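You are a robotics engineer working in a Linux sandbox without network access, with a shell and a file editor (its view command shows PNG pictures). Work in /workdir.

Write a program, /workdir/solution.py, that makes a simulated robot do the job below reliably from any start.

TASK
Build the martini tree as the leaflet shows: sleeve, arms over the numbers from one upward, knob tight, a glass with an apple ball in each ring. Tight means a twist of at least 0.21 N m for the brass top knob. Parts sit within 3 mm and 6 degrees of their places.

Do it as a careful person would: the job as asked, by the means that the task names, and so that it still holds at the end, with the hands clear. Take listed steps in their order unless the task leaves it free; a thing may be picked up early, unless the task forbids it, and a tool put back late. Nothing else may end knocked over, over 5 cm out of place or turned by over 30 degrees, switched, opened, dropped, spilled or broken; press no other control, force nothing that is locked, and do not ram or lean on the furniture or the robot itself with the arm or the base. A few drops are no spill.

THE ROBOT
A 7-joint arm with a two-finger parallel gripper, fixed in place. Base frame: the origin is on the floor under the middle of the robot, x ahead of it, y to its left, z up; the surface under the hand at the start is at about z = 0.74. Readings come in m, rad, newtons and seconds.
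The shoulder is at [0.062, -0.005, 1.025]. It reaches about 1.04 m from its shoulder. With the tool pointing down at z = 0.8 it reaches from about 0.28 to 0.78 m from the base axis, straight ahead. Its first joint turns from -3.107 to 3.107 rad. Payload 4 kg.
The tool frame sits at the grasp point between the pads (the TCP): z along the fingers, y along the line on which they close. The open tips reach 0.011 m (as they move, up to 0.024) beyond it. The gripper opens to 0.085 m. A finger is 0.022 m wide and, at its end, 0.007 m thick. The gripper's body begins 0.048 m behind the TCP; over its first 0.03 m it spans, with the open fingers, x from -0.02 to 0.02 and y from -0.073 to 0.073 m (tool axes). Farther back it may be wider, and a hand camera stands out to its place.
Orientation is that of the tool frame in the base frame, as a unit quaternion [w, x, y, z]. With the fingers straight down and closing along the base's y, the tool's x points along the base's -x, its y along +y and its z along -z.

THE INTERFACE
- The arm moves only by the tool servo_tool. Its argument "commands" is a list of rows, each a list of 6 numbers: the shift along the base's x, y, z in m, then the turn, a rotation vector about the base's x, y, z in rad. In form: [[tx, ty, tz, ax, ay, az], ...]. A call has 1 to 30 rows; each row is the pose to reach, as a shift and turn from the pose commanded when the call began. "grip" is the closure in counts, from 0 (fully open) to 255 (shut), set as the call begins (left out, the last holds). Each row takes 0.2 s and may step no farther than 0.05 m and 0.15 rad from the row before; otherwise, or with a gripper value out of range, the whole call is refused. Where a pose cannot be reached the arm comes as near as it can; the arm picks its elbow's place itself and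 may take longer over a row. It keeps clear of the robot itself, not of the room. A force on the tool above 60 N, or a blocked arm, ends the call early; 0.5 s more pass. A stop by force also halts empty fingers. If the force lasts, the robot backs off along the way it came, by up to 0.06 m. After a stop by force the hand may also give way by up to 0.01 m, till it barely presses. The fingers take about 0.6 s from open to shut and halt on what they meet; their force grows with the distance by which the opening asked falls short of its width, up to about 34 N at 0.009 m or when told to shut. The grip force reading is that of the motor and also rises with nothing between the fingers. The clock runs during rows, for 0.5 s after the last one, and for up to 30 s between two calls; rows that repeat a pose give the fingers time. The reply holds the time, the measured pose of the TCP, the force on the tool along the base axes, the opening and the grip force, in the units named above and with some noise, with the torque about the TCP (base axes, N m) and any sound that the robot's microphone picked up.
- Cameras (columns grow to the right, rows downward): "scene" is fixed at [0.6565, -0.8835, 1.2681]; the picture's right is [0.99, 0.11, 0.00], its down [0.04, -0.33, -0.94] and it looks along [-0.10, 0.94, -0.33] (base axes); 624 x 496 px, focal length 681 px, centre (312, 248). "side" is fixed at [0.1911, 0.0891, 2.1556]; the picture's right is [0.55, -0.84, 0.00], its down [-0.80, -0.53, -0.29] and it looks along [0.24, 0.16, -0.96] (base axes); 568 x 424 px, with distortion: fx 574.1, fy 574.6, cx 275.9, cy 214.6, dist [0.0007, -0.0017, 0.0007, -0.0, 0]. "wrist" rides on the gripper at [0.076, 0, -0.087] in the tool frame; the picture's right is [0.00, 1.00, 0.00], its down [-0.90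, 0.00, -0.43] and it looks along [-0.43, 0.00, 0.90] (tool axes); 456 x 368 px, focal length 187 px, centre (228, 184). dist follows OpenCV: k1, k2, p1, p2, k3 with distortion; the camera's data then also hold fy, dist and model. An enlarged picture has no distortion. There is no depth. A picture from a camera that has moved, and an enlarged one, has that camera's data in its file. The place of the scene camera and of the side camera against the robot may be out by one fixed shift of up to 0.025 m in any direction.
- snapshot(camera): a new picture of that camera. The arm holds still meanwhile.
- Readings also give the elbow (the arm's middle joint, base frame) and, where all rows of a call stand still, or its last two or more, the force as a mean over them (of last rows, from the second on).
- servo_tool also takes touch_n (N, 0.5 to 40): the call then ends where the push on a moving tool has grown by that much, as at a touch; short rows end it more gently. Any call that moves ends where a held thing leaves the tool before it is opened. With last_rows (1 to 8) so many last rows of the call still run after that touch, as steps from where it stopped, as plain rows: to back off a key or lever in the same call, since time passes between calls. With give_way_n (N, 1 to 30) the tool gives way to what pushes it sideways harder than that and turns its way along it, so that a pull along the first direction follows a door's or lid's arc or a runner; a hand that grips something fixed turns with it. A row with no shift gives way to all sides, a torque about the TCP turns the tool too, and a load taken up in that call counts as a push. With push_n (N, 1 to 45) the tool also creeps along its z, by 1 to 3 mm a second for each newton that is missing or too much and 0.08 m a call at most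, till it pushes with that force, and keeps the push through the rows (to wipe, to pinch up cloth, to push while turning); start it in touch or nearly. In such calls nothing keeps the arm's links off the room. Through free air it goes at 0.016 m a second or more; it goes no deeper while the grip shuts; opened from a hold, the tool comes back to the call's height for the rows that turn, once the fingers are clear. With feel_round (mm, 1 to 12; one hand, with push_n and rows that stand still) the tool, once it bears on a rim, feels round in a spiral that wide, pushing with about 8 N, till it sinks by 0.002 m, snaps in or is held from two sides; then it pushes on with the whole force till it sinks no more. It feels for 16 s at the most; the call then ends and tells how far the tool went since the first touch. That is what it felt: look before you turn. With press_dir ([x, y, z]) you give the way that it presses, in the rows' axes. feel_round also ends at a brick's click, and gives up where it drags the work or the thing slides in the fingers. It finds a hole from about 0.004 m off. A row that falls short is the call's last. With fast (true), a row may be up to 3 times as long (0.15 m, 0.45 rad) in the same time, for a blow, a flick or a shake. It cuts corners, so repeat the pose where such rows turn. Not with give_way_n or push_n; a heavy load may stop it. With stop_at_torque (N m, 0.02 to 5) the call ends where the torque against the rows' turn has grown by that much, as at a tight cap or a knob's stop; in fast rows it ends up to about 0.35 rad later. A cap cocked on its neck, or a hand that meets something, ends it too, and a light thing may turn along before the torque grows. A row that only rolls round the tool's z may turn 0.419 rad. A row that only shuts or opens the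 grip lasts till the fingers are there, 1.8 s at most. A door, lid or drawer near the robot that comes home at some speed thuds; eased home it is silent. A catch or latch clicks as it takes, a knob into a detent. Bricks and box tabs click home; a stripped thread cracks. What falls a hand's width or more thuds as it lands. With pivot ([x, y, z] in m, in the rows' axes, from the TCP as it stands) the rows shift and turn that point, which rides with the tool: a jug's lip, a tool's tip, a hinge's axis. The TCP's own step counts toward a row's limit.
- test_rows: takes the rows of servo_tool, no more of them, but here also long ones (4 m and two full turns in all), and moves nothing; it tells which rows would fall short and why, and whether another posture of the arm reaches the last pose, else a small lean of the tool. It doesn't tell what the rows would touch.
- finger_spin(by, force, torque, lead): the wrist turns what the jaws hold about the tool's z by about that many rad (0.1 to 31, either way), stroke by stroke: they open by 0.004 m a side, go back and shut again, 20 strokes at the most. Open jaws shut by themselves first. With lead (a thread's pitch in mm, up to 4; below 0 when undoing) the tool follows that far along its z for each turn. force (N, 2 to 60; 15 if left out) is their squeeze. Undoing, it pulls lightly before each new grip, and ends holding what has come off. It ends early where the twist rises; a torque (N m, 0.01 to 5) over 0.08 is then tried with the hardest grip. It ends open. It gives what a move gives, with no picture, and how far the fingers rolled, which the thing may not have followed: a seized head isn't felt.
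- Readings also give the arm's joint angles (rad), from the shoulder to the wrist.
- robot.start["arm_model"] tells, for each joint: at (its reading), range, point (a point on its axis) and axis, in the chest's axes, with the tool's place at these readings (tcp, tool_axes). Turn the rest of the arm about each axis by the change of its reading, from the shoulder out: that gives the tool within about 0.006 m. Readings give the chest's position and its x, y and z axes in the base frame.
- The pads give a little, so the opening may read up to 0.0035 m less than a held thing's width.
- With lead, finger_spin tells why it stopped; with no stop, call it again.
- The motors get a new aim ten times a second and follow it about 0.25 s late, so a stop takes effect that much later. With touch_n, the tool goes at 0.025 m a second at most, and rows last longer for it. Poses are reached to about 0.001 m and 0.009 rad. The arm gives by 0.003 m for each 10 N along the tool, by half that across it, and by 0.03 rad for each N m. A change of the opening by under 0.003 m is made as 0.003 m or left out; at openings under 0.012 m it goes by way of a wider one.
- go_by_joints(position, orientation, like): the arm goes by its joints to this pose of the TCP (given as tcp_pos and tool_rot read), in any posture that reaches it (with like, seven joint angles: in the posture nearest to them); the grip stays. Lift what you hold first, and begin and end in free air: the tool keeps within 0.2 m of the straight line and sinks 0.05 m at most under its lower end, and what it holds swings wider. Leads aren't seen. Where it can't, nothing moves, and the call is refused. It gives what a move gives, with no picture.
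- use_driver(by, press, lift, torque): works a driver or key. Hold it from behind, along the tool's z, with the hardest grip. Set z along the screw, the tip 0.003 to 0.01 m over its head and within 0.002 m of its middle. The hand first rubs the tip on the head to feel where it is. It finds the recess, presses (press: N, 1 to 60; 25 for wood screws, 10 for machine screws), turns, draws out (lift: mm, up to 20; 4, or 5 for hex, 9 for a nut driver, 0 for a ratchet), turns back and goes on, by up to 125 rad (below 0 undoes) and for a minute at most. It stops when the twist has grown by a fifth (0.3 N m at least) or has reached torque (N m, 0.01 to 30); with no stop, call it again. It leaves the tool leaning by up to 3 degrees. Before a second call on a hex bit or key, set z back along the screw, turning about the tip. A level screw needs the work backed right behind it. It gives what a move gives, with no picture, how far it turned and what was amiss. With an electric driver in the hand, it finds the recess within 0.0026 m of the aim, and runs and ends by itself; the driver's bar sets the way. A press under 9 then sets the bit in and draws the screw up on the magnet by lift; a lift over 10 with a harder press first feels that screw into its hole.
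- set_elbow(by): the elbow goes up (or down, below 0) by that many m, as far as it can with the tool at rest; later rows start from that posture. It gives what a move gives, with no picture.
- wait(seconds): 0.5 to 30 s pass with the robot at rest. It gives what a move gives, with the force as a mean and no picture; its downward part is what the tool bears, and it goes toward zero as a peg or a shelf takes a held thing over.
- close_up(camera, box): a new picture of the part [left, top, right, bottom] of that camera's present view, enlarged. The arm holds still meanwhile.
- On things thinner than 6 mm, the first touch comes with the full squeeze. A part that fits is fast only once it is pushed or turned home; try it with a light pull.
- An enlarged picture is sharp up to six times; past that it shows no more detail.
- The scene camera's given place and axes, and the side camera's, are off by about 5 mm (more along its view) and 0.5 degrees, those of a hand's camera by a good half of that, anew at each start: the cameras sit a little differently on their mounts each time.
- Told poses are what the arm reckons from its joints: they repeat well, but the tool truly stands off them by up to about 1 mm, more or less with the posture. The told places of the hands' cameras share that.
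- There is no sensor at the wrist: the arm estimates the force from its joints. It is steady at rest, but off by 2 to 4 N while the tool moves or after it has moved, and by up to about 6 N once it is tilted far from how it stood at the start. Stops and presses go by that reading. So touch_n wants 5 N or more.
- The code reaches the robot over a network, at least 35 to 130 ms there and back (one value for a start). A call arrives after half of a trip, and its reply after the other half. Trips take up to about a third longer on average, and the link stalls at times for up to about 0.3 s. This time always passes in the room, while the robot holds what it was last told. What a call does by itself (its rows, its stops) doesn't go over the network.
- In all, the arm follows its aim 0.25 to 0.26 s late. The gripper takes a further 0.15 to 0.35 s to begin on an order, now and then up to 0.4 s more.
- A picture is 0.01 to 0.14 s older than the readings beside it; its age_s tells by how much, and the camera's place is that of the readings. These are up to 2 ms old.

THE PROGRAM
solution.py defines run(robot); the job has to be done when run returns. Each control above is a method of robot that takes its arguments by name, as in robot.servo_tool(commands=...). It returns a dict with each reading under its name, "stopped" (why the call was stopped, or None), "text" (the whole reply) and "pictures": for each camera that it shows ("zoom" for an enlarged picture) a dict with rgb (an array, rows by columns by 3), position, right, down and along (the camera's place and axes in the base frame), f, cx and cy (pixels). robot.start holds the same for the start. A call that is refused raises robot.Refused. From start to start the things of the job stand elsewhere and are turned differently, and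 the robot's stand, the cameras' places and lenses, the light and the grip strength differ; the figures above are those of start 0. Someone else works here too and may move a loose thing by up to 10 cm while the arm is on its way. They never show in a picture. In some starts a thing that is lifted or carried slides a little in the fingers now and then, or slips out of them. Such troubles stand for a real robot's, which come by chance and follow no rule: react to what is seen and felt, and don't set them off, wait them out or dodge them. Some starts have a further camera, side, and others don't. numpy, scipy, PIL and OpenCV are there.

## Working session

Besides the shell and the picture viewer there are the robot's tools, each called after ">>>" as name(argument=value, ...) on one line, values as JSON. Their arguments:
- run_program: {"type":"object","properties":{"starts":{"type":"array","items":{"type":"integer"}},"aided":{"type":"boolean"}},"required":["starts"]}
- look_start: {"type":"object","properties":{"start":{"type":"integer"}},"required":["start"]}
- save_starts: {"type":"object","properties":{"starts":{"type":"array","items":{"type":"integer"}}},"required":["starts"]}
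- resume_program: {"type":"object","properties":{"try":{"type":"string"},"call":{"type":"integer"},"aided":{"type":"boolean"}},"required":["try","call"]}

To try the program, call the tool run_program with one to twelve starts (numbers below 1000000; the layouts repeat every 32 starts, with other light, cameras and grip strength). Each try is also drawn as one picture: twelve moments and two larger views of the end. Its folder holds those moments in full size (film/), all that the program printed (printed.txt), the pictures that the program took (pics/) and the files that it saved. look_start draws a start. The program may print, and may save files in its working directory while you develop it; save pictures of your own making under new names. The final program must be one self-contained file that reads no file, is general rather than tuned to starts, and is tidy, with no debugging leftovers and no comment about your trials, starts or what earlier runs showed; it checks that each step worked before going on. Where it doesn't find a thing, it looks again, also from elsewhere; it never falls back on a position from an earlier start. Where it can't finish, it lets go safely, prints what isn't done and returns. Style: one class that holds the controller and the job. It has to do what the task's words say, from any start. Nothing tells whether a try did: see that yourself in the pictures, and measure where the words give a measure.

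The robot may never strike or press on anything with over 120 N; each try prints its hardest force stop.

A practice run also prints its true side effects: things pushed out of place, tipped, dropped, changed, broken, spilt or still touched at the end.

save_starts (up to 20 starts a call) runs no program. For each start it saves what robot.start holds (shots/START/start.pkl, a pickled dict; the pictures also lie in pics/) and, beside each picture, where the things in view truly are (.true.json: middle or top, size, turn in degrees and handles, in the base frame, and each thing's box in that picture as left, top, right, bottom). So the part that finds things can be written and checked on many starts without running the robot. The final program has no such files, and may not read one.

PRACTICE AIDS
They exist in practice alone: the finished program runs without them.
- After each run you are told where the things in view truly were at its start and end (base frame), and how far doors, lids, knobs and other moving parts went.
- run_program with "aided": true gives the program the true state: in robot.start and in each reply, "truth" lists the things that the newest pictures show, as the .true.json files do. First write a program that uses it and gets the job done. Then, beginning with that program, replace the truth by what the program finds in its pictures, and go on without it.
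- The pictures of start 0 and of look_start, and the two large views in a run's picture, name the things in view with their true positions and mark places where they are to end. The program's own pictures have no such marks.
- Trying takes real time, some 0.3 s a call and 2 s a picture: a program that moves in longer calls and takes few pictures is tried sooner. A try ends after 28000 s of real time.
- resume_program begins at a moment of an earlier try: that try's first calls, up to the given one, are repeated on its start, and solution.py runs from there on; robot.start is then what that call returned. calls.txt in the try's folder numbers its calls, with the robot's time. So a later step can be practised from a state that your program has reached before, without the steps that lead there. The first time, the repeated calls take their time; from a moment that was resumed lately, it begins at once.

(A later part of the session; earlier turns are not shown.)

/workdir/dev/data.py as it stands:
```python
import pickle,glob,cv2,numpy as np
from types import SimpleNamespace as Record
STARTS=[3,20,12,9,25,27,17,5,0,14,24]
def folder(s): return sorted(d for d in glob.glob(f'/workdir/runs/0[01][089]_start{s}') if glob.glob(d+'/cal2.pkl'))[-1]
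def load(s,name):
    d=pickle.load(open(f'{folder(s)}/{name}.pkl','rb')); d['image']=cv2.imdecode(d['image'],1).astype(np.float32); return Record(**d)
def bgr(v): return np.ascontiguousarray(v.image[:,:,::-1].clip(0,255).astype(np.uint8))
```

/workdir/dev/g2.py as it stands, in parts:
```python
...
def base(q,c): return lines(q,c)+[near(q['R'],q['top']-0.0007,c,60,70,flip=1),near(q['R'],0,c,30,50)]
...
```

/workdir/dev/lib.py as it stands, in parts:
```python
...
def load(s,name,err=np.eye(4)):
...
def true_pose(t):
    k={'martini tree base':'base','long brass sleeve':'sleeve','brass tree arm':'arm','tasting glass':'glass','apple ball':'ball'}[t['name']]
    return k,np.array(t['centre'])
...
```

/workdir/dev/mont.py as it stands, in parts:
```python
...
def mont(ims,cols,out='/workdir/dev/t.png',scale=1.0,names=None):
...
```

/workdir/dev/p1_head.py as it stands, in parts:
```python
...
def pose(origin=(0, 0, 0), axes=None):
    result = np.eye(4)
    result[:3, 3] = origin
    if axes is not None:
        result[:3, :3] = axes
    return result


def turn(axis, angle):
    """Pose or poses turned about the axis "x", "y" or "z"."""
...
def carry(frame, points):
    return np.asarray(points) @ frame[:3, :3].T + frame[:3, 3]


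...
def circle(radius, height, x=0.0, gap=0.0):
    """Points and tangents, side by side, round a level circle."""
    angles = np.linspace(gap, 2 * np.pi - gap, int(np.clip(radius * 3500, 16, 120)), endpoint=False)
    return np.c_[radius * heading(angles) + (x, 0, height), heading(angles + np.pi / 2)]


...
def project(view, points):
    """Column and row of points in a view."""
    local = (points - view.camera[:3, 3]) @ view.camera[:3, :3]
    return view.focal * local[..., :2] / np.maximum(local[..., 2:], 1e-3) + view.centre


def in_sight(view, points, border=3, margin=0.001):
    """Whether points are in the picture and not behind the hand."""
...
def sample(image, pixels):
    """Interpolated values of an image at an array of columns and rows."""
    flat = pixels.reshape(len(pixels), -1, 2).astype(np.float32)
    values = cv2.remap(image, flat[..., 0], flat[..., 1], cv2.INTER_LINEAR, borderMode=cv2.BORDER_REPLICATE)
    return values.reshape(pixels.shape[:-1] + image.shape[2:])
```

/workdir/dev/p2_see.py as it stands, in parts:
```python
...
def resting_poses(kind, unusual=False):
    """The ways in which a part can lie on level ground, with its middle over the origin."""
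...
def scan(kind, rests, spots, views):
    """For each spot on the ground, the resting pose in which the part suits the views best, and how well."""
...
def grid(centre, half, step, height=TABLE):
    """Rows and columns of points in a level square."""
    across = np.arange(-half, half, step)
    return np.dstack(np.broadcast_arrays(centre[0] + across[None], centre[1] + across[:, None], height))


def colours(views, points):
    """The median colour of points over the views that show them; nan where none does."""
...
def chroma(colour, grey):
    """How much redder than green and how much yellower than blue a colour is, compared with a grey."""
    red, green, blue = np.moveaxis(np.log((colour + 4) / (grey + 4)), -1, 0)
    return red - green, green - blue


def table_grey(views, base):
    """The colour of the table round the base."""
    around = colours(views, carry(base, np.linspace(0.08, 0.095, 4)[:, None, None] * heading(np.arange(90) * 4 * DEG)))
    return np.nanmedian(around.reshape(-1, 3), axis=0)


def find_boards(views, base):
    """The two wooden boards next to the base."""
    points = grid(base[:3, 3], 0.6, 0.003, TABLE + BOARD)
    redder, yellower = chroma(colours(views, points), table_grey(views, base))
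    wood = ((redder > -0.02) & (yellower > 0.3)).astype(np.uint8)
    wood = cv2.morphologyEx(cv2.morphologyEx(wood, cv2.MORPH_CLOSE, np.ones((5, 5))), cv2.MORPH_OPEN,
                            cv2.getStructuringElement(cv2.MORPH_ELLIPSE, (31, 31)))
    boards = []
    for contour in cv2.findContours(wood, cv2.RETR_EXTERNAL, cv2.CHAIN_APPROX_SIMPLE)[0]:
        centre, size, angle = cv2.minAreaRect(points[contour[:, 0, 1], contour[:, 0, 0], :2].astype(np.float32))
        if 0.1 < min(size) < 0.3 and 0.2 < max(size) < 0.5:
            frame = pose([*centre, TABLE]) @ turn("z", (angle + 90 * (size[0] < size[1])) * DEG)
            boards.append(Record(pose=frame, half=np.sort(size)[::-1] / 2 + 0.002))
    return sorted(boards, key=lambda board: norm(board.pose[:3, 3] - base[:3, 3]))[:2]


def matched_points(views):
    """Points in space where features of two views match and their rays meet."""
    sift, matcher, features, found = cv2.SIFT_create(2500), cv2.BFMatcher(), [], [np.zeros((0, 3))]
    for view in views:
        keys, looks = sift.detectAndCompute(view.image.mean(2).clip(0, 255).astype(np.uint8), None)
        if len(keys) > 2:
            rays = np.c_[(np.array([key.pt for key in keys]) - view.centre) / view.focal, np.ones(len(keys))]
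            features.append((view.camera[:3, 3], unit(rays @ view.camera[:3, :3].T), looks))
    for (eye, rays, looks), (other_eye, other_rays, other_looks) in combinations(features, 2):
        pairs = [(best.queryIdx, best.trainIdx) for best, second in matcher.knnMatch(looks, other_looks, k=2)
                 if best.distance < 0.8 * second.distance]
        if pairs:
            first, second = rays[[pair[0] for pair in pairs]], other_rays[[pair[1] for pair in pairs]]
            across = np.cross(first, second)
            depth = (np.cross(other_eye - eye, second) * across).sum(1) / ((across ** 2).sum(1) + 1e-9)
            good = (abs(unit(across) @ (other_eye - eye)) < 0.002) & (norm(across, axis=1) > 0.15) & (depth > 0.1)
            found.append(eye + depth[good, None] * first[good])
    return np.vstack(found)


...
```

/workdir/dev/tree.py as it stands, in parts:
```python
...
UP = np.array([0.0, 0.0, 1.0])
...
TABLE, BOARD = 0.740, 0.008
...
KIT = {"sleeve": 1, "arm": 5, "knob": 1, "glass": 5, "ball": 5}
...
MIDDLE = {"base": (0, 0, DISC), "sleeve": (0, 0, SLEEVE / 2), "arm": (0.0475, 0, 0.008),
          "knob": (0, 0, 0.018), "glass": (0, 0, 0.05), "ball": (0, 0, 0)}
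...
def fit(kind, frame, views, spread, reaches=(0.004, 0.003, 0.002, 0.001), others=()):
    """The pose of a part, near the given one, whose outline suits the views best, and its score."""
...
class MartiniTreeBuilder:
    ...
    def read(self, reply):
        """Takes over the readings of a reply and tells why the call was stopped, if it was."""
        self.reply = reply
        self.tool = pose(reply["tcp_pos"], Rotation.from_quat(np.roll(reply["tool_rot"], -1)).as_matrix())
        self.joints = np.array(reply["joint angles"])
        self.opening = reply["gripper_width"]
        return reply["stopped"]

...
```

```bash
cd /workdir/dev; cat t_surv.py t_base.py mont.py truths.py fake.py; ls ../runs; ls ../runs/009_start20; python -c "
exec(open('lib.py').read())
ims=[bgr(load(20,f'surv{k}')) for k in (0,2,5,3)]
print(ims[0].shape)
cv2.imwrite('t.png',np.vstack([np.hstack([cv2.resize(i,None,fx=.7,fy=.7,interpolation=cv2.INTER_AREA) for i in ims[a:a+2]]) for a in (0,2)]))
"
```

```text
exec(open('/workdir/dev/lib.py').read())
import pickle
cal=pickle.load(open('cal.pkl','rb')); ims=[]; out={}
for s in STARTS:
    f,E=cal[s]; O=[load(s,f'over{i}',E) for i in range(3)]; V=[load(s,f'surv{i}',E) for i in range(7)]
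    t0=time.time(); B=find_boards(O,f); print([b.half*2 for b in find_boards(V,f)]); t1=time.time(); L=find_leaflets(O+V,np.random.default_rng(0)); t2=time.time(); out[s]=(B,L)
    print(s,[b.half*2 for b in B],[(len(l),l[:,2].max().round(3)) for l in L],round(t1-t0,1),round(t2-t1,1))
    v=max(O,key=lambda v:in_sight(v,L[0]).sum()); im=bgr(v)
    for b in B: cv2.polylines(im,[project(v,carry(b.pose,[(x*b.half[0],y*b.half[1],BOARD) for x,y in((1,1),(1,-1),(-1,-1),(-1,1))])).astype(np.int32)],True,(255,0,0))
    for l in L:
        for u in project(v,l[::3]): cv2.circle(im,(int(u[0]),int(u[1])),1,(0,0,255),-1)
    ims.append(im[:480])
mont(ims,3,scale=0.7); pickle.dump(out,open('room.pkl','wb'))
exec(open('/workdir/dev/lib.py').read())
import pickle
out={}
for s in STARTS:
    t0=time.time()
    T=[t for t in true_things(s) if 'base' in t['name']][0]
    f=[f for f in (dark_disc(load(s,f'over{i}')) for i in range(3)) if f is not None][0]
    C=[load(s,f'cal{i}') for i in range(3)]; F=[load(s,n) for n in ('fin0_0','fin0_2')]
    for v in F: pass
    f,E,sc=calibrate(f,C,F); out[s]=(f,E)
    a,c=read_numbers(f,C)
    e=placed(F[0].tool,pad_edges(F[0].opening)); p,n=normals_of(F[0],e); o,cl=nearest_edges(F[0],p,n,4)
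    print(s,np.round((f[:3,3]-[*T['centre'][:2],TABLE])*1000,1),np.round(difference(np.eye(4),E)*1000,1),round(sc,2),np.round((np.degrees(a+np.arctan2(f[1,0],f[0,0]))-T['yaw']+90+10)%360-10),round(c,2),np.median(abs(o[:60])).round(2),round(time.time()-t0,1))
pickle.dump(out,open('cal.pkl','wb'))
#!/usr/bin/env python3
import sys,cv2,numpy as np,os
def mont(ims,cols,out='/workdir/dev/t.png',scale=1.0,names=None):
    H=max(i.shape[0] for i in ims); W=max(i.shape[1] for i in ims); T=[]
    for k,i in enumerate(ims):
        c=np.zeros((H,W,3),np.uint8); c[:i.shape[0],:i.shape[1]]=i if i.ndim==3 else i[...,None]
        if scale!=1: c=cv2.resize(c,None,fx=scale,fy=scale,interpolation=cv2.INTER_AREA if scale<1 else cv2.INTER_CUBIC)
        if names: cv2.putText(c,str(names[k]),(3,14),0,0.45,(0,0,255),1)
        T.append(c)
    while len(T)%cols: T.append(np.zeros_like(T[0]))
    cv2.imwrite(out,np.vstack([np.hstack(T[i:i+cols]) for i in range(0,len(T),cols)]))
if __name__=='__main__':
    cols=int(sys.argv[1]); sc=float(sys.argv[2]); fs=[f for f in sys.argv[3:] if os.path.exists(f)]
    mont([cv2.imread(f) for f in fs],cols,scale=sc,names=[os.path.basename(f) for f in fs])
import json,glob,numpy as np
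def things(s):
    out={}
    for f in sorted(glob.glob(f'/workdir/shots/{s}/pics/*.true.json')):
        for t in json.load(open(f))['things']:
            out[(t['name'],tuple(t.get('centre',t.get('top',[]))))]=t
    return list(out.values())
if __name__=='__main__':
  for s in range(32):
    T=things(s)
    names={}
    for t in T: names.setdefault(t['name'],[]).append(t)
    print('==',s,{k:len(v) for k,v in names.items()} if s<2 else [len(v) for k,v in sorted(names.items())])
    for t in T:
        if t['name']=='martini tree base' or (t['tilt']!=0 and t['name']!='apple ball') or t['name'] not in ('apple ball','tasting glass','brass tree arm','long brass sleeve'):
            print('   ',t['name'],t['centre'],t['size'],t['yaw'],t['tilt'],t['foot_top_z'],{k:v for k,v in t.items() if k not in('name','centre','size','yaw','tilt','foot_top_z','box')})
# kinematics-only stand-in for offline planner tests (exec after the program source)
import pickle,sys
sys.path.insert(0,'/workdir/dev')
from truths import things as true_things
np.set_printoptions(precision=2,suppress=True,linewidth=150)
class Fake:
    class Refused(Exception): pass
    def __init__(s,n,verbose=False):
        s.start=pickle.load(open(f'/workdir/shots/{n}/start.pkl','rb')); s.q=np.array(s.start['joint angles']); s.start['truth']=true_things(n); s.v=verbose; s.t=0; s.n=0; s.w=0.085
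    def rep(s):
        t=forward(s.q)[2]
        return {'tcp_pos':t[:3,3],'tool_rot':np.roll(Rotation.from_matrix(t[:3,:3]).as_quat(),1),'joint angles':s.q,'gripper_width':s.w,'stopped':None}
    def go_by_joints(s,position,orientation,like):
        if s.v: print('go',np.array(position),np.array(like),'z',forward(like)[2][:3,2],'wrist',forward(like)[1],'elbow',forward(like)[0])
        s.t+=0.5+abs(np.array(like)-s.q).max()/0.34; s.n+=1; s.q=np.array(like); return s.rep()
    def servo_tool(s,commands,grip=None,**k):
        if grip is not None: s.w=0.0851-0.000333*grip
        c=np.array(commands[-1]); t=shifted(forward(s.q)[2],c[:3],c[3:]); o=inverse(t); s.q=o[abs(o-s.q).sum(1).argmin()]; s.t+=0.5+0.2*len(commands); return s.rep()
    def wait(s,seconds): return s.rep()
003_start3
004_start3
005_start3
006_start20
006_start3
007_start12
007_start20
007_start3
008_start20
008_start3
009_start0
009_start12
009_start14
009_start17
009_start20
009_start24
009_start25
009_start27
009_start5
009_start9
cal0.pkl
cal1.pkl
cal2.pkl
calls.txt
film
film.png
fin0_0.pkl
fin0_2.pkl
fin1_0.pkl
fin1_2.pkl
fin2_1.pkl
over0.pkl
over1.pkl
over2.pkl
pics
printed.txt
solution.py
surv0.pkl
surv1.pkl
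surv2.pkl
surv3.pkl
surv4.pkl
surv5.pkl
surv6.pkl
(733, 1368, 3)
```

View /workdir/dev/t.png

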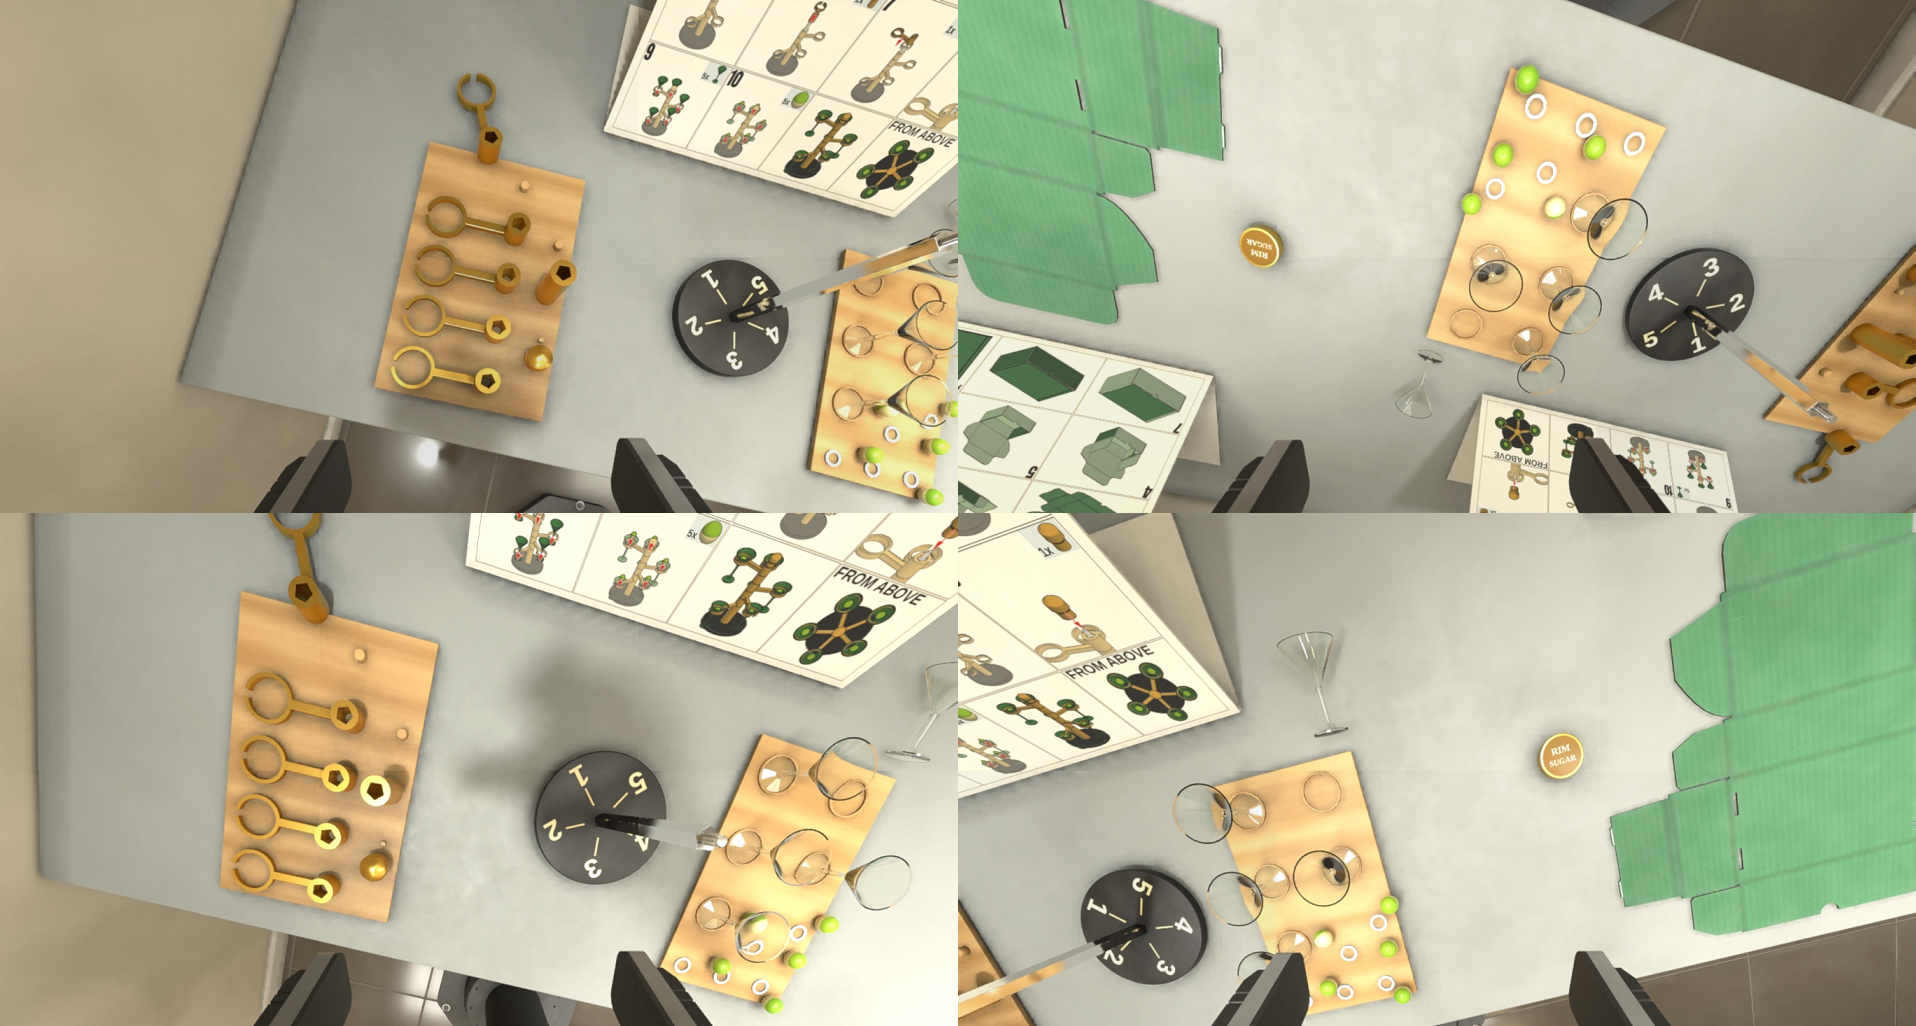

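```bash
cd /workdir/dev; cat > t_board.py <<'E'
exec(open('/workdir/dev/lib.py').read())
import pickle
cal=pickle.load(open('cal.pkl','rb')); ims=[]
for s in STARTS:
    f,E=cal[s]; O=[load(s,f'over{i}',E) for i in range(3)]
    points = grid(f[:3, 3], 0.48, 0.003, TABLE + BOARD)
    c=colours(O, points); g=table_grey(O, f)
    r,y=chroma(c,g)
    im=np.nan_to_num(c)[...,::-1].clip(0,255).astype(np.uint8)
    m=np.dstack([np.zeros_like(r),np.nan_to_num(y)*400,np.nan_to_num(r)*1000+40]).clip(0,255).astype(np.uint8)
    ims+= [im,m]
mont(ims,6)
E
python t_board.py
```

```text
(no output)
```

View /workdir/dev/t.png

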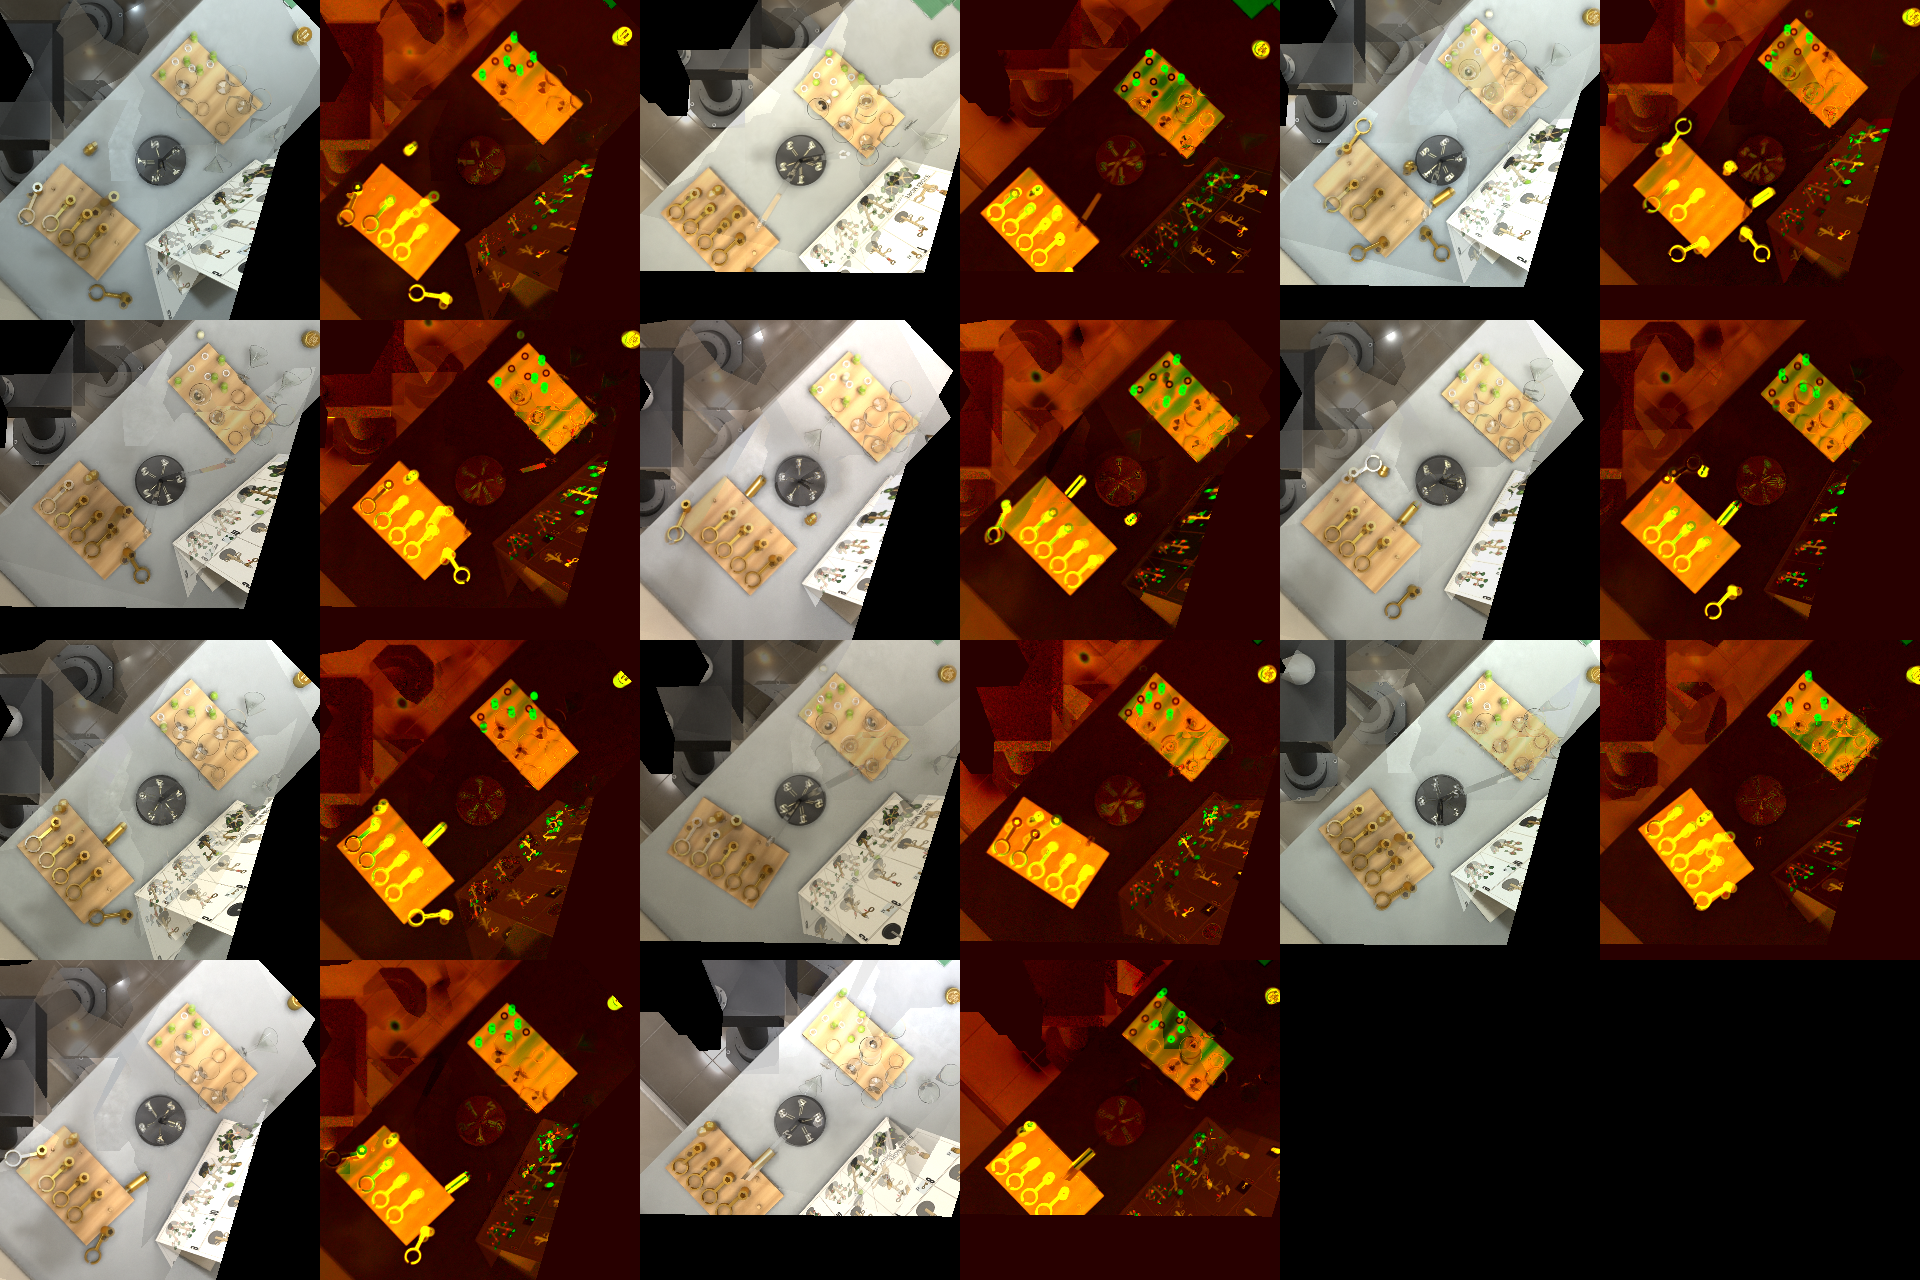

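```bash
cd /workdir/dev; python - <<'E'
s=open('p2_see.py').read()
old=s[s.index("    wood = ((redder > -0.02)"):s.index("    boards = []\n")]
new='''    wood = cv2.morphologyEx(((redder > -0.05) & (yellower > 0.22)).astype(np.uint8), cv2.MORPH_CLOSE, np.ones((3, 3)))
    cv2.drawContours(wood, cv2.findContours(wood, cv2.RETR_EXTERNAL, cv2.CHAIN_APPROX_SIMPLE)[0], -1, 1, cv2.FILLED)
    wood = cv2.morphologyEx(wood, cv2.MORPH_OPEN, cv2.getStructuringElement(cv2.MORPH_ELLIPSE, (27, 27)))
'''
open('p2_see.py','w').write(s.replace(old,new))
E
python t_surv.py
```

```text
[array([0.302, 0.174]), array([0.324, 0.212])]
3 [array([0.301, 0.176]), array([0.315, 0.208])] [(3358, np.float64(1.016)), (3166, np.float64(1.019)), (2837, np.float64(1.02))] 1.7 3.1
[array([0.302, 0.177]), array([0.32 , 0.206])]
20 [array([0.301, 0.178]), array([0.312, 0.203])] [(3358, np.float64(1.018))] 1.5 2.8
[array([0.322, 0.203]), array([0.302, 0.174])]
12 [array([0.326, 0.21 ]), array([0.301, 0.173])] [(3221, np.float64(1.016)), (2974, np.float64(1.016))] 1.8 2.7
[array([0.32 , 0.208]), array([0.302, 0.175])]
9 [array([0.32 , 0.203]), array([0.3  , 0.174])] [(3221, np.float64(1.017))] 1.6 1.8
[array([0.32 , 0.208]), array([0.301, 0.175])]
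25 [array([0.32 , 0.202]), array([0.303, 0.173])] [(3317, np.float64(1.018))] 1.6 2.7
[array([0.302, 0.173]), array([0.312, 0.207])]
27 [array([0.303, 0.177]), array([0.312, 0.205])] [(3221, np.float64(1.017))] 1.6 2.4
[array([0.299, 0.177]), array([0.328, 0.208])]
17 [array([0.3  , 0.172]), array([0.329, 0.208])] [(3262, np.float64(1.015)), (2974, np.float64(1.016)), (3125, np.float64(1.014))] 1.6 2.2
[array([0.314, 0.205]), array([0.302, 0.176])]
5 [array([0.313, 0.205]), array([0.301, 0.173])] [(3358, np.float64(1.018)), (3221, np.float64(1.019)), (3070, np.float64(1.019))] 1.5 2.7
[array([0.323, 0.206]), array([0.303, 0.175])]
0 [array([0.325, 0.209]), array([0.305, 0.176])] [(3262, np.float64(1.016))] 1.7 2.1
[array([0.299, 0.174]), array([0.339, 0.204])]
14 [array([0.301, 0.172]), array([0.322, 0.206])] [(3358, np.float64(1.018))] 1.7 2.7
[array([0.302, 0.175]), array([0.312, 0.208])]
24 [array([0.316, 0.206])] [(3317, np.float64(1.016)), (2686, np.float64(1.016)), (2974, np.float64(1.018))] 1.5 2.5
```

```bash
cd /workdir/dev; python - <<'E'
s=open('p2_see.py').read()
old=s[s.index("    boards = []\n"):s.index("def matched_points")]
new='''    boards = []
    for contour in cv2.findContours(wood, cv2.RETR_EXTERNAL, cv2.CHAIN_APPROX_NONE)[0]:
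        border = points[contour[:, 0, 1], contour[:, 0, 0]]
        centre, size, angle = cv2.minAreaRect(border[:, :2].astype(np.float32))
        if 0.1 < min(size) < 0.3 and 0.2 < max(size) < 0.5:
            frame = pose([*centre, TABLE]) @ turn("z", angle * DEG)
            border = carry(inv(frame), border)[:, :2]
            nearest = np.c_[size / np.float64(-2) - border, border - size / np.float64(2)].argmax(1)
            low, high = np.reshape([np.median(border[nearest == side, side % 2]) for side in range(4)], (2, 2))
            boards.append(Record(pose=frame @ pose([*(low + high) / 2, 0]), half=(high - low) / 2 + 0.002))
    return sorted(boards, key=lambda board: norm(board.pose[:3, 3] - base[:3, 3]))[:2]


'''
open('p2_see.py','w').write(s.replace(old,new))
s=open('t_surv.py').read().replace("B=find_boards(O,f); print([b.half*2 for b in find_boards(V,f)]);","B=find_boards(V,f); print([b.half*2 for b in find_boards(O,f)]);")
open('t_surv.py','w').write(s)
E
python t_surv.py
```

```text
[array([0.299, 0.169]), array([0.308, 0.201])]
3 [array([0.299, 0.171]), array([0.311, 0.201])] [(3358, np.float64(1.016)), (3166, np.float64(1.019)), (2837, np.float64(1.02))] 1.6 2.9
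[array([0.297, 0.17 ]), array([0.309, 0.2  ])]
20 [array([0.299, 0.171]), array([0.31 , 0.201])] [(3358, np.float64(1.018))] 1.5 2.7
[array([0.312, 0.201]), array([0.296, 0.169])]
12 [array([0.309, 0.199]), array([0.298, 0.168])] [(3221, np.float64(1.016)), (2974, np.float64(1.016))] 1.6 2.7
[array([0.309, 0.199]), array([0.296, 0.167])]
9 [array([0.307, 0.201]), array([0.299, 0.17 ])] [(3221, np.float64(1.017))] 1.5 1.7
[array([0.309, 0.2  ]), array([0.297, 0.17 ])]
25 [array([0.307, 0.199]), array([0.298, 0.171])] [(3317, np.float64(1.018))] 1.4 2.6
[array([0.295, 0.17 ]), array([0.309, 0.201])]
27 [array([0.298, 0.164]), array([0.309, 0.201])] [(3221, np.float64(1.017))] 1.4 2.4
[array([0.293, 0.166]), array([0.311, 0.201])]
17 [array([0.294, 0.168]), array([0.311, 0.201])] [(3262, np.float64(1.015)), (2974, np.float64(1.016)), (3125, np.float64(1.014))] 1.5 2.1
[array([0.309, 0.2  ]), array([0.297, 0.169])]
5 [array([0.309, 0.202]), array([0.299, 0.171])] [(3358, np.float64(1.018)), (3221, np.float64(1.019)), (3070, np.float64(1.019))] 1.6 2.9
[array([0.31 , 0.202]), array([0.299, 0.169])]
0 [array([0.31 , 0.201]), array([0.299, 0.171])] [(3262, np.float64(1.016))] 1.5 1.8
[array([0.299, 0.169]), array([0.31, 0.2 ])]
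14 [array([0.297, 0.163]), array([0.312, 0.2  ])] [(3358, np.float64(1.018))] 1.6 2.7
[array([0.301, 0.201])]
24 [array([0.299, 0.17 ]), array([0.312, 0.201])] [(3317, np.float64(1.016)), (2686, np.float64(1.016)), (2974, np.float64(1.018))] 1.6 2.4
```

View /workdir/dev/t.png

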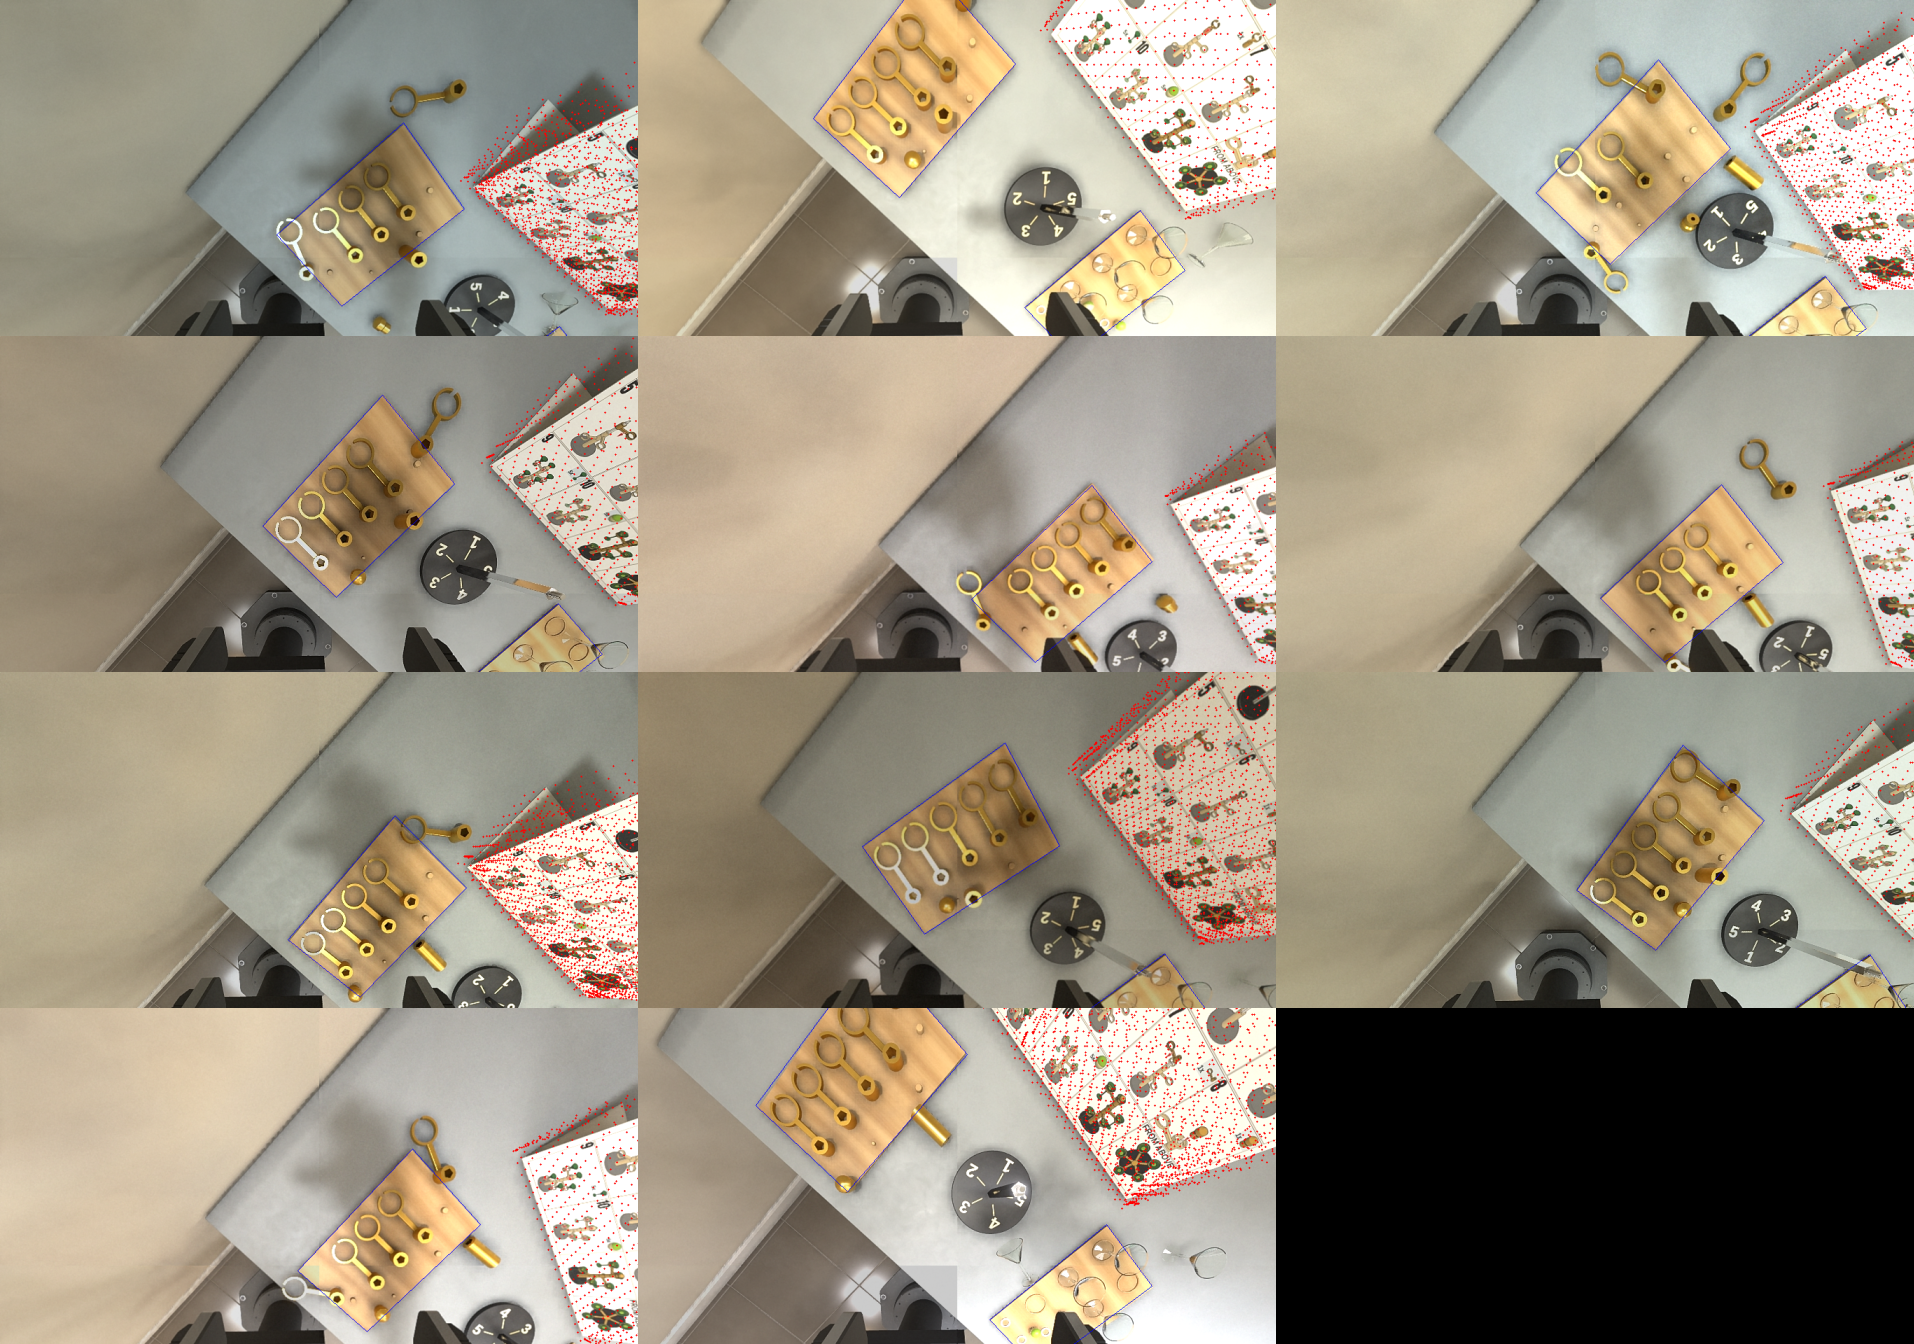

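```bash
cd /workdir/dev; cat > t_scan.py <<'E'
exec(open('/workdir/dev/lib.py').read())
import pickle
cal=pickle.load(open('cal.pkl','rb')); room=pickle.load(open('room.pkl','rb'))
def ground(B,points):
    heights = np.full(len(points), TABLE)
    for board in B:
        heights[(abs(carry(inv(board.pose), points)[:, :2]) < board.half).all(1)] = TABLE + BOARD
    return heights
def busy(views,points):
    # how many of the views show an edge near
    out=np.zeros(len(points)); n=np.zeros(len(points))
    for v in views:
        st=norm(v.edges,axis=2); m=cv2.blur((st>2*v.noise).astype(np.float32),(41,41))
        seen=in_sight(v,points,margin=0.003)
        out[seen]+=sample(m,project(v,points[seen])[:,None] if 0 else project(v,points[seen])[:,None]).ravel()>0.02; n[seen]+=1
    return out,n
for s in [int(a) for a in sys.argv[1:]]:
    f,E=cal[s]; B,L=room[s]; V=[load(s,f'surv{i}',E) for i in range(7)]
    t0=time.time()
    P=grid(f[:3,3],0.56,0.002).reshape(-1,3); P=P[norm(P-f[:3,3],axis=1)<0.56]; P=P[(norm(P[:,:2],axis=1)>0.2)&(norm(P[:,:2],axis=1)<1.0)&(norm(P-f[:3,3],axis=1)>0.07)]
    P=P[cKDTree(np.vstack(L)[:,:2]).query(P[:,:2],distance_upper_bound=0.007)[0]>0.007]
    P[:,2]=ground(B,P); n0=len(P)
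    o=np.zeros(len(P)); n=np.zeros(len(P))
    for i in range(0,len(P),30000): o[i:i+30000],n[i:i+30000]=busy(V,P[i:i+30000]+0.02*UP)
    P=P[(n>=2)&(o>0.6*n)]; print(s,n0,len(P),round(time.time()-t0,1))
    T=[true_pose(t) for t in true_things(s) if t['name'] in ('long brass sleeve','brass tree arm','tasting glass','apple ball')]
    for kind in KIT:
        t0=time.time(); rests=resting_poses(kind); best,sc=scan(kind,rests,P,V); t1=time.time()
        row=[]; sc2=sc.copy()
        for k in range(KIT[kind]+5):
            i=sc2.argmax(); fr=pose(P[i])@rests[best[i]]; sc2[norm(P-P[i],axis=1)<0.012]=-1
            fr2,q=fit(kind,fr,V,[0.003]*3+[0.1]*3)
            c=carry(fr2,{'arm':(0.0475,0,0.014),'glass':(0,0,0.0425)}.get(kind,MIDDLE[kind]))
            d=min([norm(c-t[1]) for t in T if t[0]==kind],default=9)
            row.append(f'{sc[i]:.2f}/{q:.2f}'+(f'[{d*1000:.0f}]' if d<0.02 else ''))
        print('  ',kind,round(t1-t0,1),round(time.time()-t1,1),' '.join(row))
E
python t_scan.py 3 20 12
```

```text
Traceback (most recent call last):
  File "/workdir/dev/t_scan.py", line 24, in <module>
    for i in range(0,len(P),30000): o[i:i+30000],n[i:i+30000]=busy(V,P[i:i+30000]+0.02*UP)
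                                                              ~~~~^^^^^^^^^^^^^^^^^^^^^^^^
  File "/workdir/dev/t_scan.py", line 15, in busy
    out[seen]+=sample(m,project(v,points[seen])[:,None] if 0 else project(v,points[seen])[:,None]).ravel()>0.02; n[seen]+=1
               ~~~~~~^^^^^^^^^^^^^^^^^^^^^^^^^^^^^^^^^^^^^^^^^^^^^^^^^^^^^^^^^^^^^^^^^^^^^^^^^^^^^
  File "/workdir/dev/tree.py", line 349, in sample
    flat = pixels.reshape(len(pixels), -1, 2).astype(np.float32)
           ~~~~~~~~~~~~~~^^^^^^^^^^^^^^^^^^^^
ValueError: cannot reshape array of size 0 into shape (0,newaxis,2)
```

```bash
cd /workdir/dev; python - <<'E'
s=open('t_scan.py').read()
s=s.replace("out[seen]+=sample(m,project(v,points[seen])[:,None] if 0 else project(v,points[seen])[:,None]).ravel()>0.02;","u=project(v,points[seen]).astype(int); out[seen]+=m[u[:,1],u[:,0]]>0.02;")
s=s.replace("    for i in range(0,len(P),30000): o[i:i+30000],n[i:i+30000]=busy(V,P[i:i+30000]+0.02*UP)\n","    o,n=busy(V,P+0.02*UP)\n")
open('t_scan.py','w').write(s)
E
python t_scan.py 3 20 12
```

```text
3 186156 63634 1.4
   sleeve 3.9 0.3 0.35/0.80[2] 0.21/0.30 0.21/0.35 0.20/0.29 0.19/0.39 0.18/0.22
   arm 6.1 1.1 0.43/0.90[1] 0.43/0.88[2] 0.43/0.93[2] 0.43/0.93[2] 0.42/0.89[1] 0.22/0.39[12] 0.22/0.28[10] 0.21/0.35[13] 0.21/0.36[12] 0.21/0.39
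   knob 2.1 0.3 0.36/0.54 0.33/0.49 0.32/0.52 0.32/0.52 0.27/0.45 0.24/0.68
   glass 4.2 0.6 0.39/0.76[1] 0.36/0.74[1] 0.34/0.78[2] 0.27/0.62[2] 0.27/0.35 0.26/0.32 0.23/0.57[2] 0.23/0.31 0.22/0.31 0.22/0.21
   ball 0.8 0.3 0.46/0.85 0.45/0.83[0] 0.43/0.77[1] 0.43/0.87[1] 0.40/0.63[1] 0.38/0.60 0.33/0.61 0.33/0.64 0.23/0.38 0.23/0.34
20 184636 63264 1.3
   sleeve 3.8 0.3 0.31/0.91[2] 0.20/0.27 0.20/0.27 0.20/0.34 0.20/0.17 0.19/0.40
   arm 5.8 1.0 0.46/0.93[2] 0.44/0.83[2] 0.43/0.93[2] 0.42/0.91[2] 0.31/0.86[3] 0.25/0.45 0.24/0.35[13] 0.22/0.34[11] 0.21/0.53[12] 0.21/0.47[12]
   knob 2.2 0.3 0.44/0.86 0.37/0.57 0.37/0.60 0.33/0.49 0.28/0.43 0.27/0.38
   glass 4.7 0.6 0.37/0.75[2] 0.35/0.68[2] 0.35/0.77[3] 0.34/0.73[2] 0.26/0.61[2] 0.24/0.33 0.24/0.40 0.21/0.29 0.20/0.27 0.20/0.29
   ball 0.7 0.3 0.46/0.75 0.44/0.76[2] 0.43/0.78[2] 0.40/0.73[2] 0.30/0.49 0.30/0.33 0.29/0.47 0.29/0.47 0.27/0.50 0.26/0.33
12 180167 60959 1.2
   sleeve 3.5 0.5 0.36/0.84[2] 0.22/0.35[12] 0.19/0.36[12] 0.18/0.36 0.17/0.28 0.17/0.25
   arm 5.4 0.9 0.46/0.91[2] 0.44/0.91[2] 0.44/0.86[2] 0.35/0.89[2] 0.35/0.91[2] 0.25/0.61 0.22/0.28[13] 0.21/0.30[10] 0.21/0.49 0.19/0.31[16]
   knob 1.9 0.3 0.33/0.56 0.32/0.54 0.30/0.55 0.28/0.48 0.24/0.45 0.22/0.29
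   glass 4.1 0.7 0.35/0.73[3] 0.31/0.65[2] 0.31/0.71[2] 0.30/0.71[2] 0.29/0.76[2] 0.20/0.28 0.19/0.25 0.18/0.29 0.18/0.20 0.18/0.24
   ball 0.7 0.3 0.45/0.76[2] 0.44/0.79[2] 0.40/0.77 0.37/0.78[2] 0.36/0.21 0.35/0.76[2] 0.31/0.56 0.27/0.53[19] 0.25/0.46 0.25/0.49
```

```bash
cd /workdir/dev; cat > t_wall.py <<'E'
exec(open('/workdir/dev/lib.py').read())
import pickle
for s in range(32):
    st=pickle.load(open(f'/workdir/shots/{s}/start.pkl','rb')); T=true_things(s)
    b=np.array([t['centre'] for t in T if 'base' in t['name']][0])
    A=np.median([t['centre'] for t in T if 'arm' in t['name']],0)
    print(s,np.array(st['tcp_pos']),np.array(st['tool_rot']).round(2),b[:2],(np.array(st['tcp_pos'])-b)[:2],A[:2])
cal=pickle.load(open('cal.pkl','rb')); ims=[]
for s in STARTS:
    f,E=cal[s]; O=[load(s,f'over{i}',E) for i in range(3)]+[load(s,f'surv{i}',E) for i in range(7)]
    points = grid((0.45,0.1), 1.0, 0.007, TABLE)
    c=colours(O, points); g=table_grey(O, f)
    r,y=chroma(c,g)
    im=np.nan_to_num(c)[...,::-1].clip(0,255).astype(np.uint8)
    m=np.dstack([(abs(r+y)<0.08)*255,np.nan_to_num(r+y)*600,0*r]).clip(0,255).astype(np.uint8)
    for i in(im,m): cv2.circle(i,(int(0.55/.007),int(.9/.007)),3,(0,0,255),-1)
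    ims+= [im,m]
mont(ims,6)
E
python t_wall.py
```

```text
0 [0.471 0.271 1.02 ] [-0.  0.  1.  0.] [0.484 0.395] [-0.013 -0.124] [0.273 0.555]
1 [ 0.534 -0.084  1.038] [0. 0. 1. 0.] [ 0.476 -0.147] [0.058 0.063] [0.453 0.165]
2 [0.454 0.299 1.029] [0. 0. 1. 0.] [0.487 0.268] [-0.033  0.031] [0.277 0.437]
3 [0.48  0.254 1.061] [0. 0. 1. 0.] [0.492 0.282] [-0.012 -0.028] [0.235 0.484]
4 [ 0.496 -0.222  1.008] [-0.  0.  1.  0.] [ 0.495 -0.014] [ 0.001 -0.208] [0.455 0.263]
5 [0.153 0.434 1.01 ] [0. 0. 1. 0.] [0.37  0.397] [-0.217  0.037] [0.142 0.575]
6 [0.17  0.446 1.034] [ 0. -0.  1.  0.] [0.429 0.356] [-0.259  0.09 ] [0.216 0.499]
7 [0.459 0.031 1.078] [ 0.  0.  1. -0.] [0.481 0.255] [-0.022 -0.224] [0.277 0.434]
8 [ 0.448 -0.048  1.042] [-0.  0.  1.  0.] [0.493 0.303] [-0.045 -0.351] [0.27  0.498]
9 [0.503 0.045 1.007] [0. 0. 1. 0.] [0.429 0.441] [ 0.074 -0.396] [0.207 0.578]
10 [ 0.527 -0.134  1.023] [0. 0. 1. 0.] [0.533 0.361] [-0.006 -0.495] [0.226 0.543]
11 [0.531 0.01  1.034] [0. 0. 1. 0.] [0.57  0.343] [-0.038 -0.333] [0.332 0.527]
12 [0.223 0.402 1.015] [ 0. -0.  1. -0.] [0.427 0.448] [-0.204 -0.046] [0.207 0.578]
13 [0.407 0.127 1.065] [0. 0. 1. 0.] [0.362 0.417] [ 0.045 -0.29 ] [0.141 0.571]
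14 [0.349 0.3   1.068] [0. 0. 1. 0.] [0.541 0.234] [-0.192  0.066] [0.27  0.444]
15 [0.384 0.253 1.015] [0. 0. 1. 0.] [0.391 0.468] [-0.007 -0.215] [0.136 0.649]
16 [ 0.465 -0.282  1.017] [ 0.  0.  1. -0.] [ 0.488 -0.044] [-0.023 -0.238] [0.455 0.213]
17 [0.33  0.32  1.036] [0. 0. 1. 0.] [0.523 0.239] [-0.193  0.081] [0.251 0.442]
18 [0.357 0.29  1.093] [ 0. -0.  1. -0.] [0.453 0.334] [-0.096 -0.044] [0.203 0.512]
19 [0.482 0.148 1.002] [0. 0. 1. 0.] [0.466 0.419] [ 0.016 -0.271] [0.234 0.633]
20 [0.051 0.477 0.999] [0. 0. 1. 0.] [0.319 0.493] [-0.268 -0.016] [0.059 0.711]
21 [ 0.282 -0.363  1.103] [0. 0. 1. 0.] [ 0.516 -0.051] [-0.234 -0.312] [0.452 0.203]
22 [ 0.436 -0.016  1.067] [0. 0. 1. 0.] [0.354 0.446] [ 0.082 -0.462] [0.125 0.644]
23 [ 0.493 -0.029  1.065] [0. 0. 1. 0.] [0.493 0.234] [ 0.    -0.263] [0.281 0.427]
24 [0.445 0.312 1.046] [0. 0. 1. 0.] [0.21  0.532] [ 0.235 -0.22 ] [-0.035  0.733]
25 [ 0.452 -0.192  1.064] [0. 0. 1. 0.] [0.552 0.257] [-0.1   -0.449] [0.348 0.437]
26 [ 0.449 -0.101  1.078] [0. 0. 1. 0.] [0.494 0.254] [-0.045 -0.355] [0.24  0.479]
27 [0.399 0.314 1.004] [-0.  0.  1.  0.] [0.578 0.254] [-0.179  0.06 ] [0.347 0.432]
28 [0.451 0.089 1.048] [0. 0. 1. 0.] [0.54  0.311] [-0.089 -0.222] [0.278 0.494]
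29 [ 0.432 -0.157  1.091] [0. 0. 1. 0.] [0.581 0.279] [-0.149 -0.436] [0.307 0.453]
30 [ 0.536 -0.09   1.011] [0. 0. 1. 0.] [ 0.546 -0.182] [-0.01   0.092] [0.455 0.063]
31 [0.535 0.094 1.002] [ 0.  0.  1. -0.] [0.513 0.307] [ 0.022 -0.213] [0.266 0.517]/workdir/dev/t_wall.py:15: RuntimeWarning: invalid value encountered in cast
  m=np.dstack([(abs(r+y)<0.08)*255,np.nan_to_num(r+y)*600,0*r]).clip(0,255).astype(np.uint8)
```

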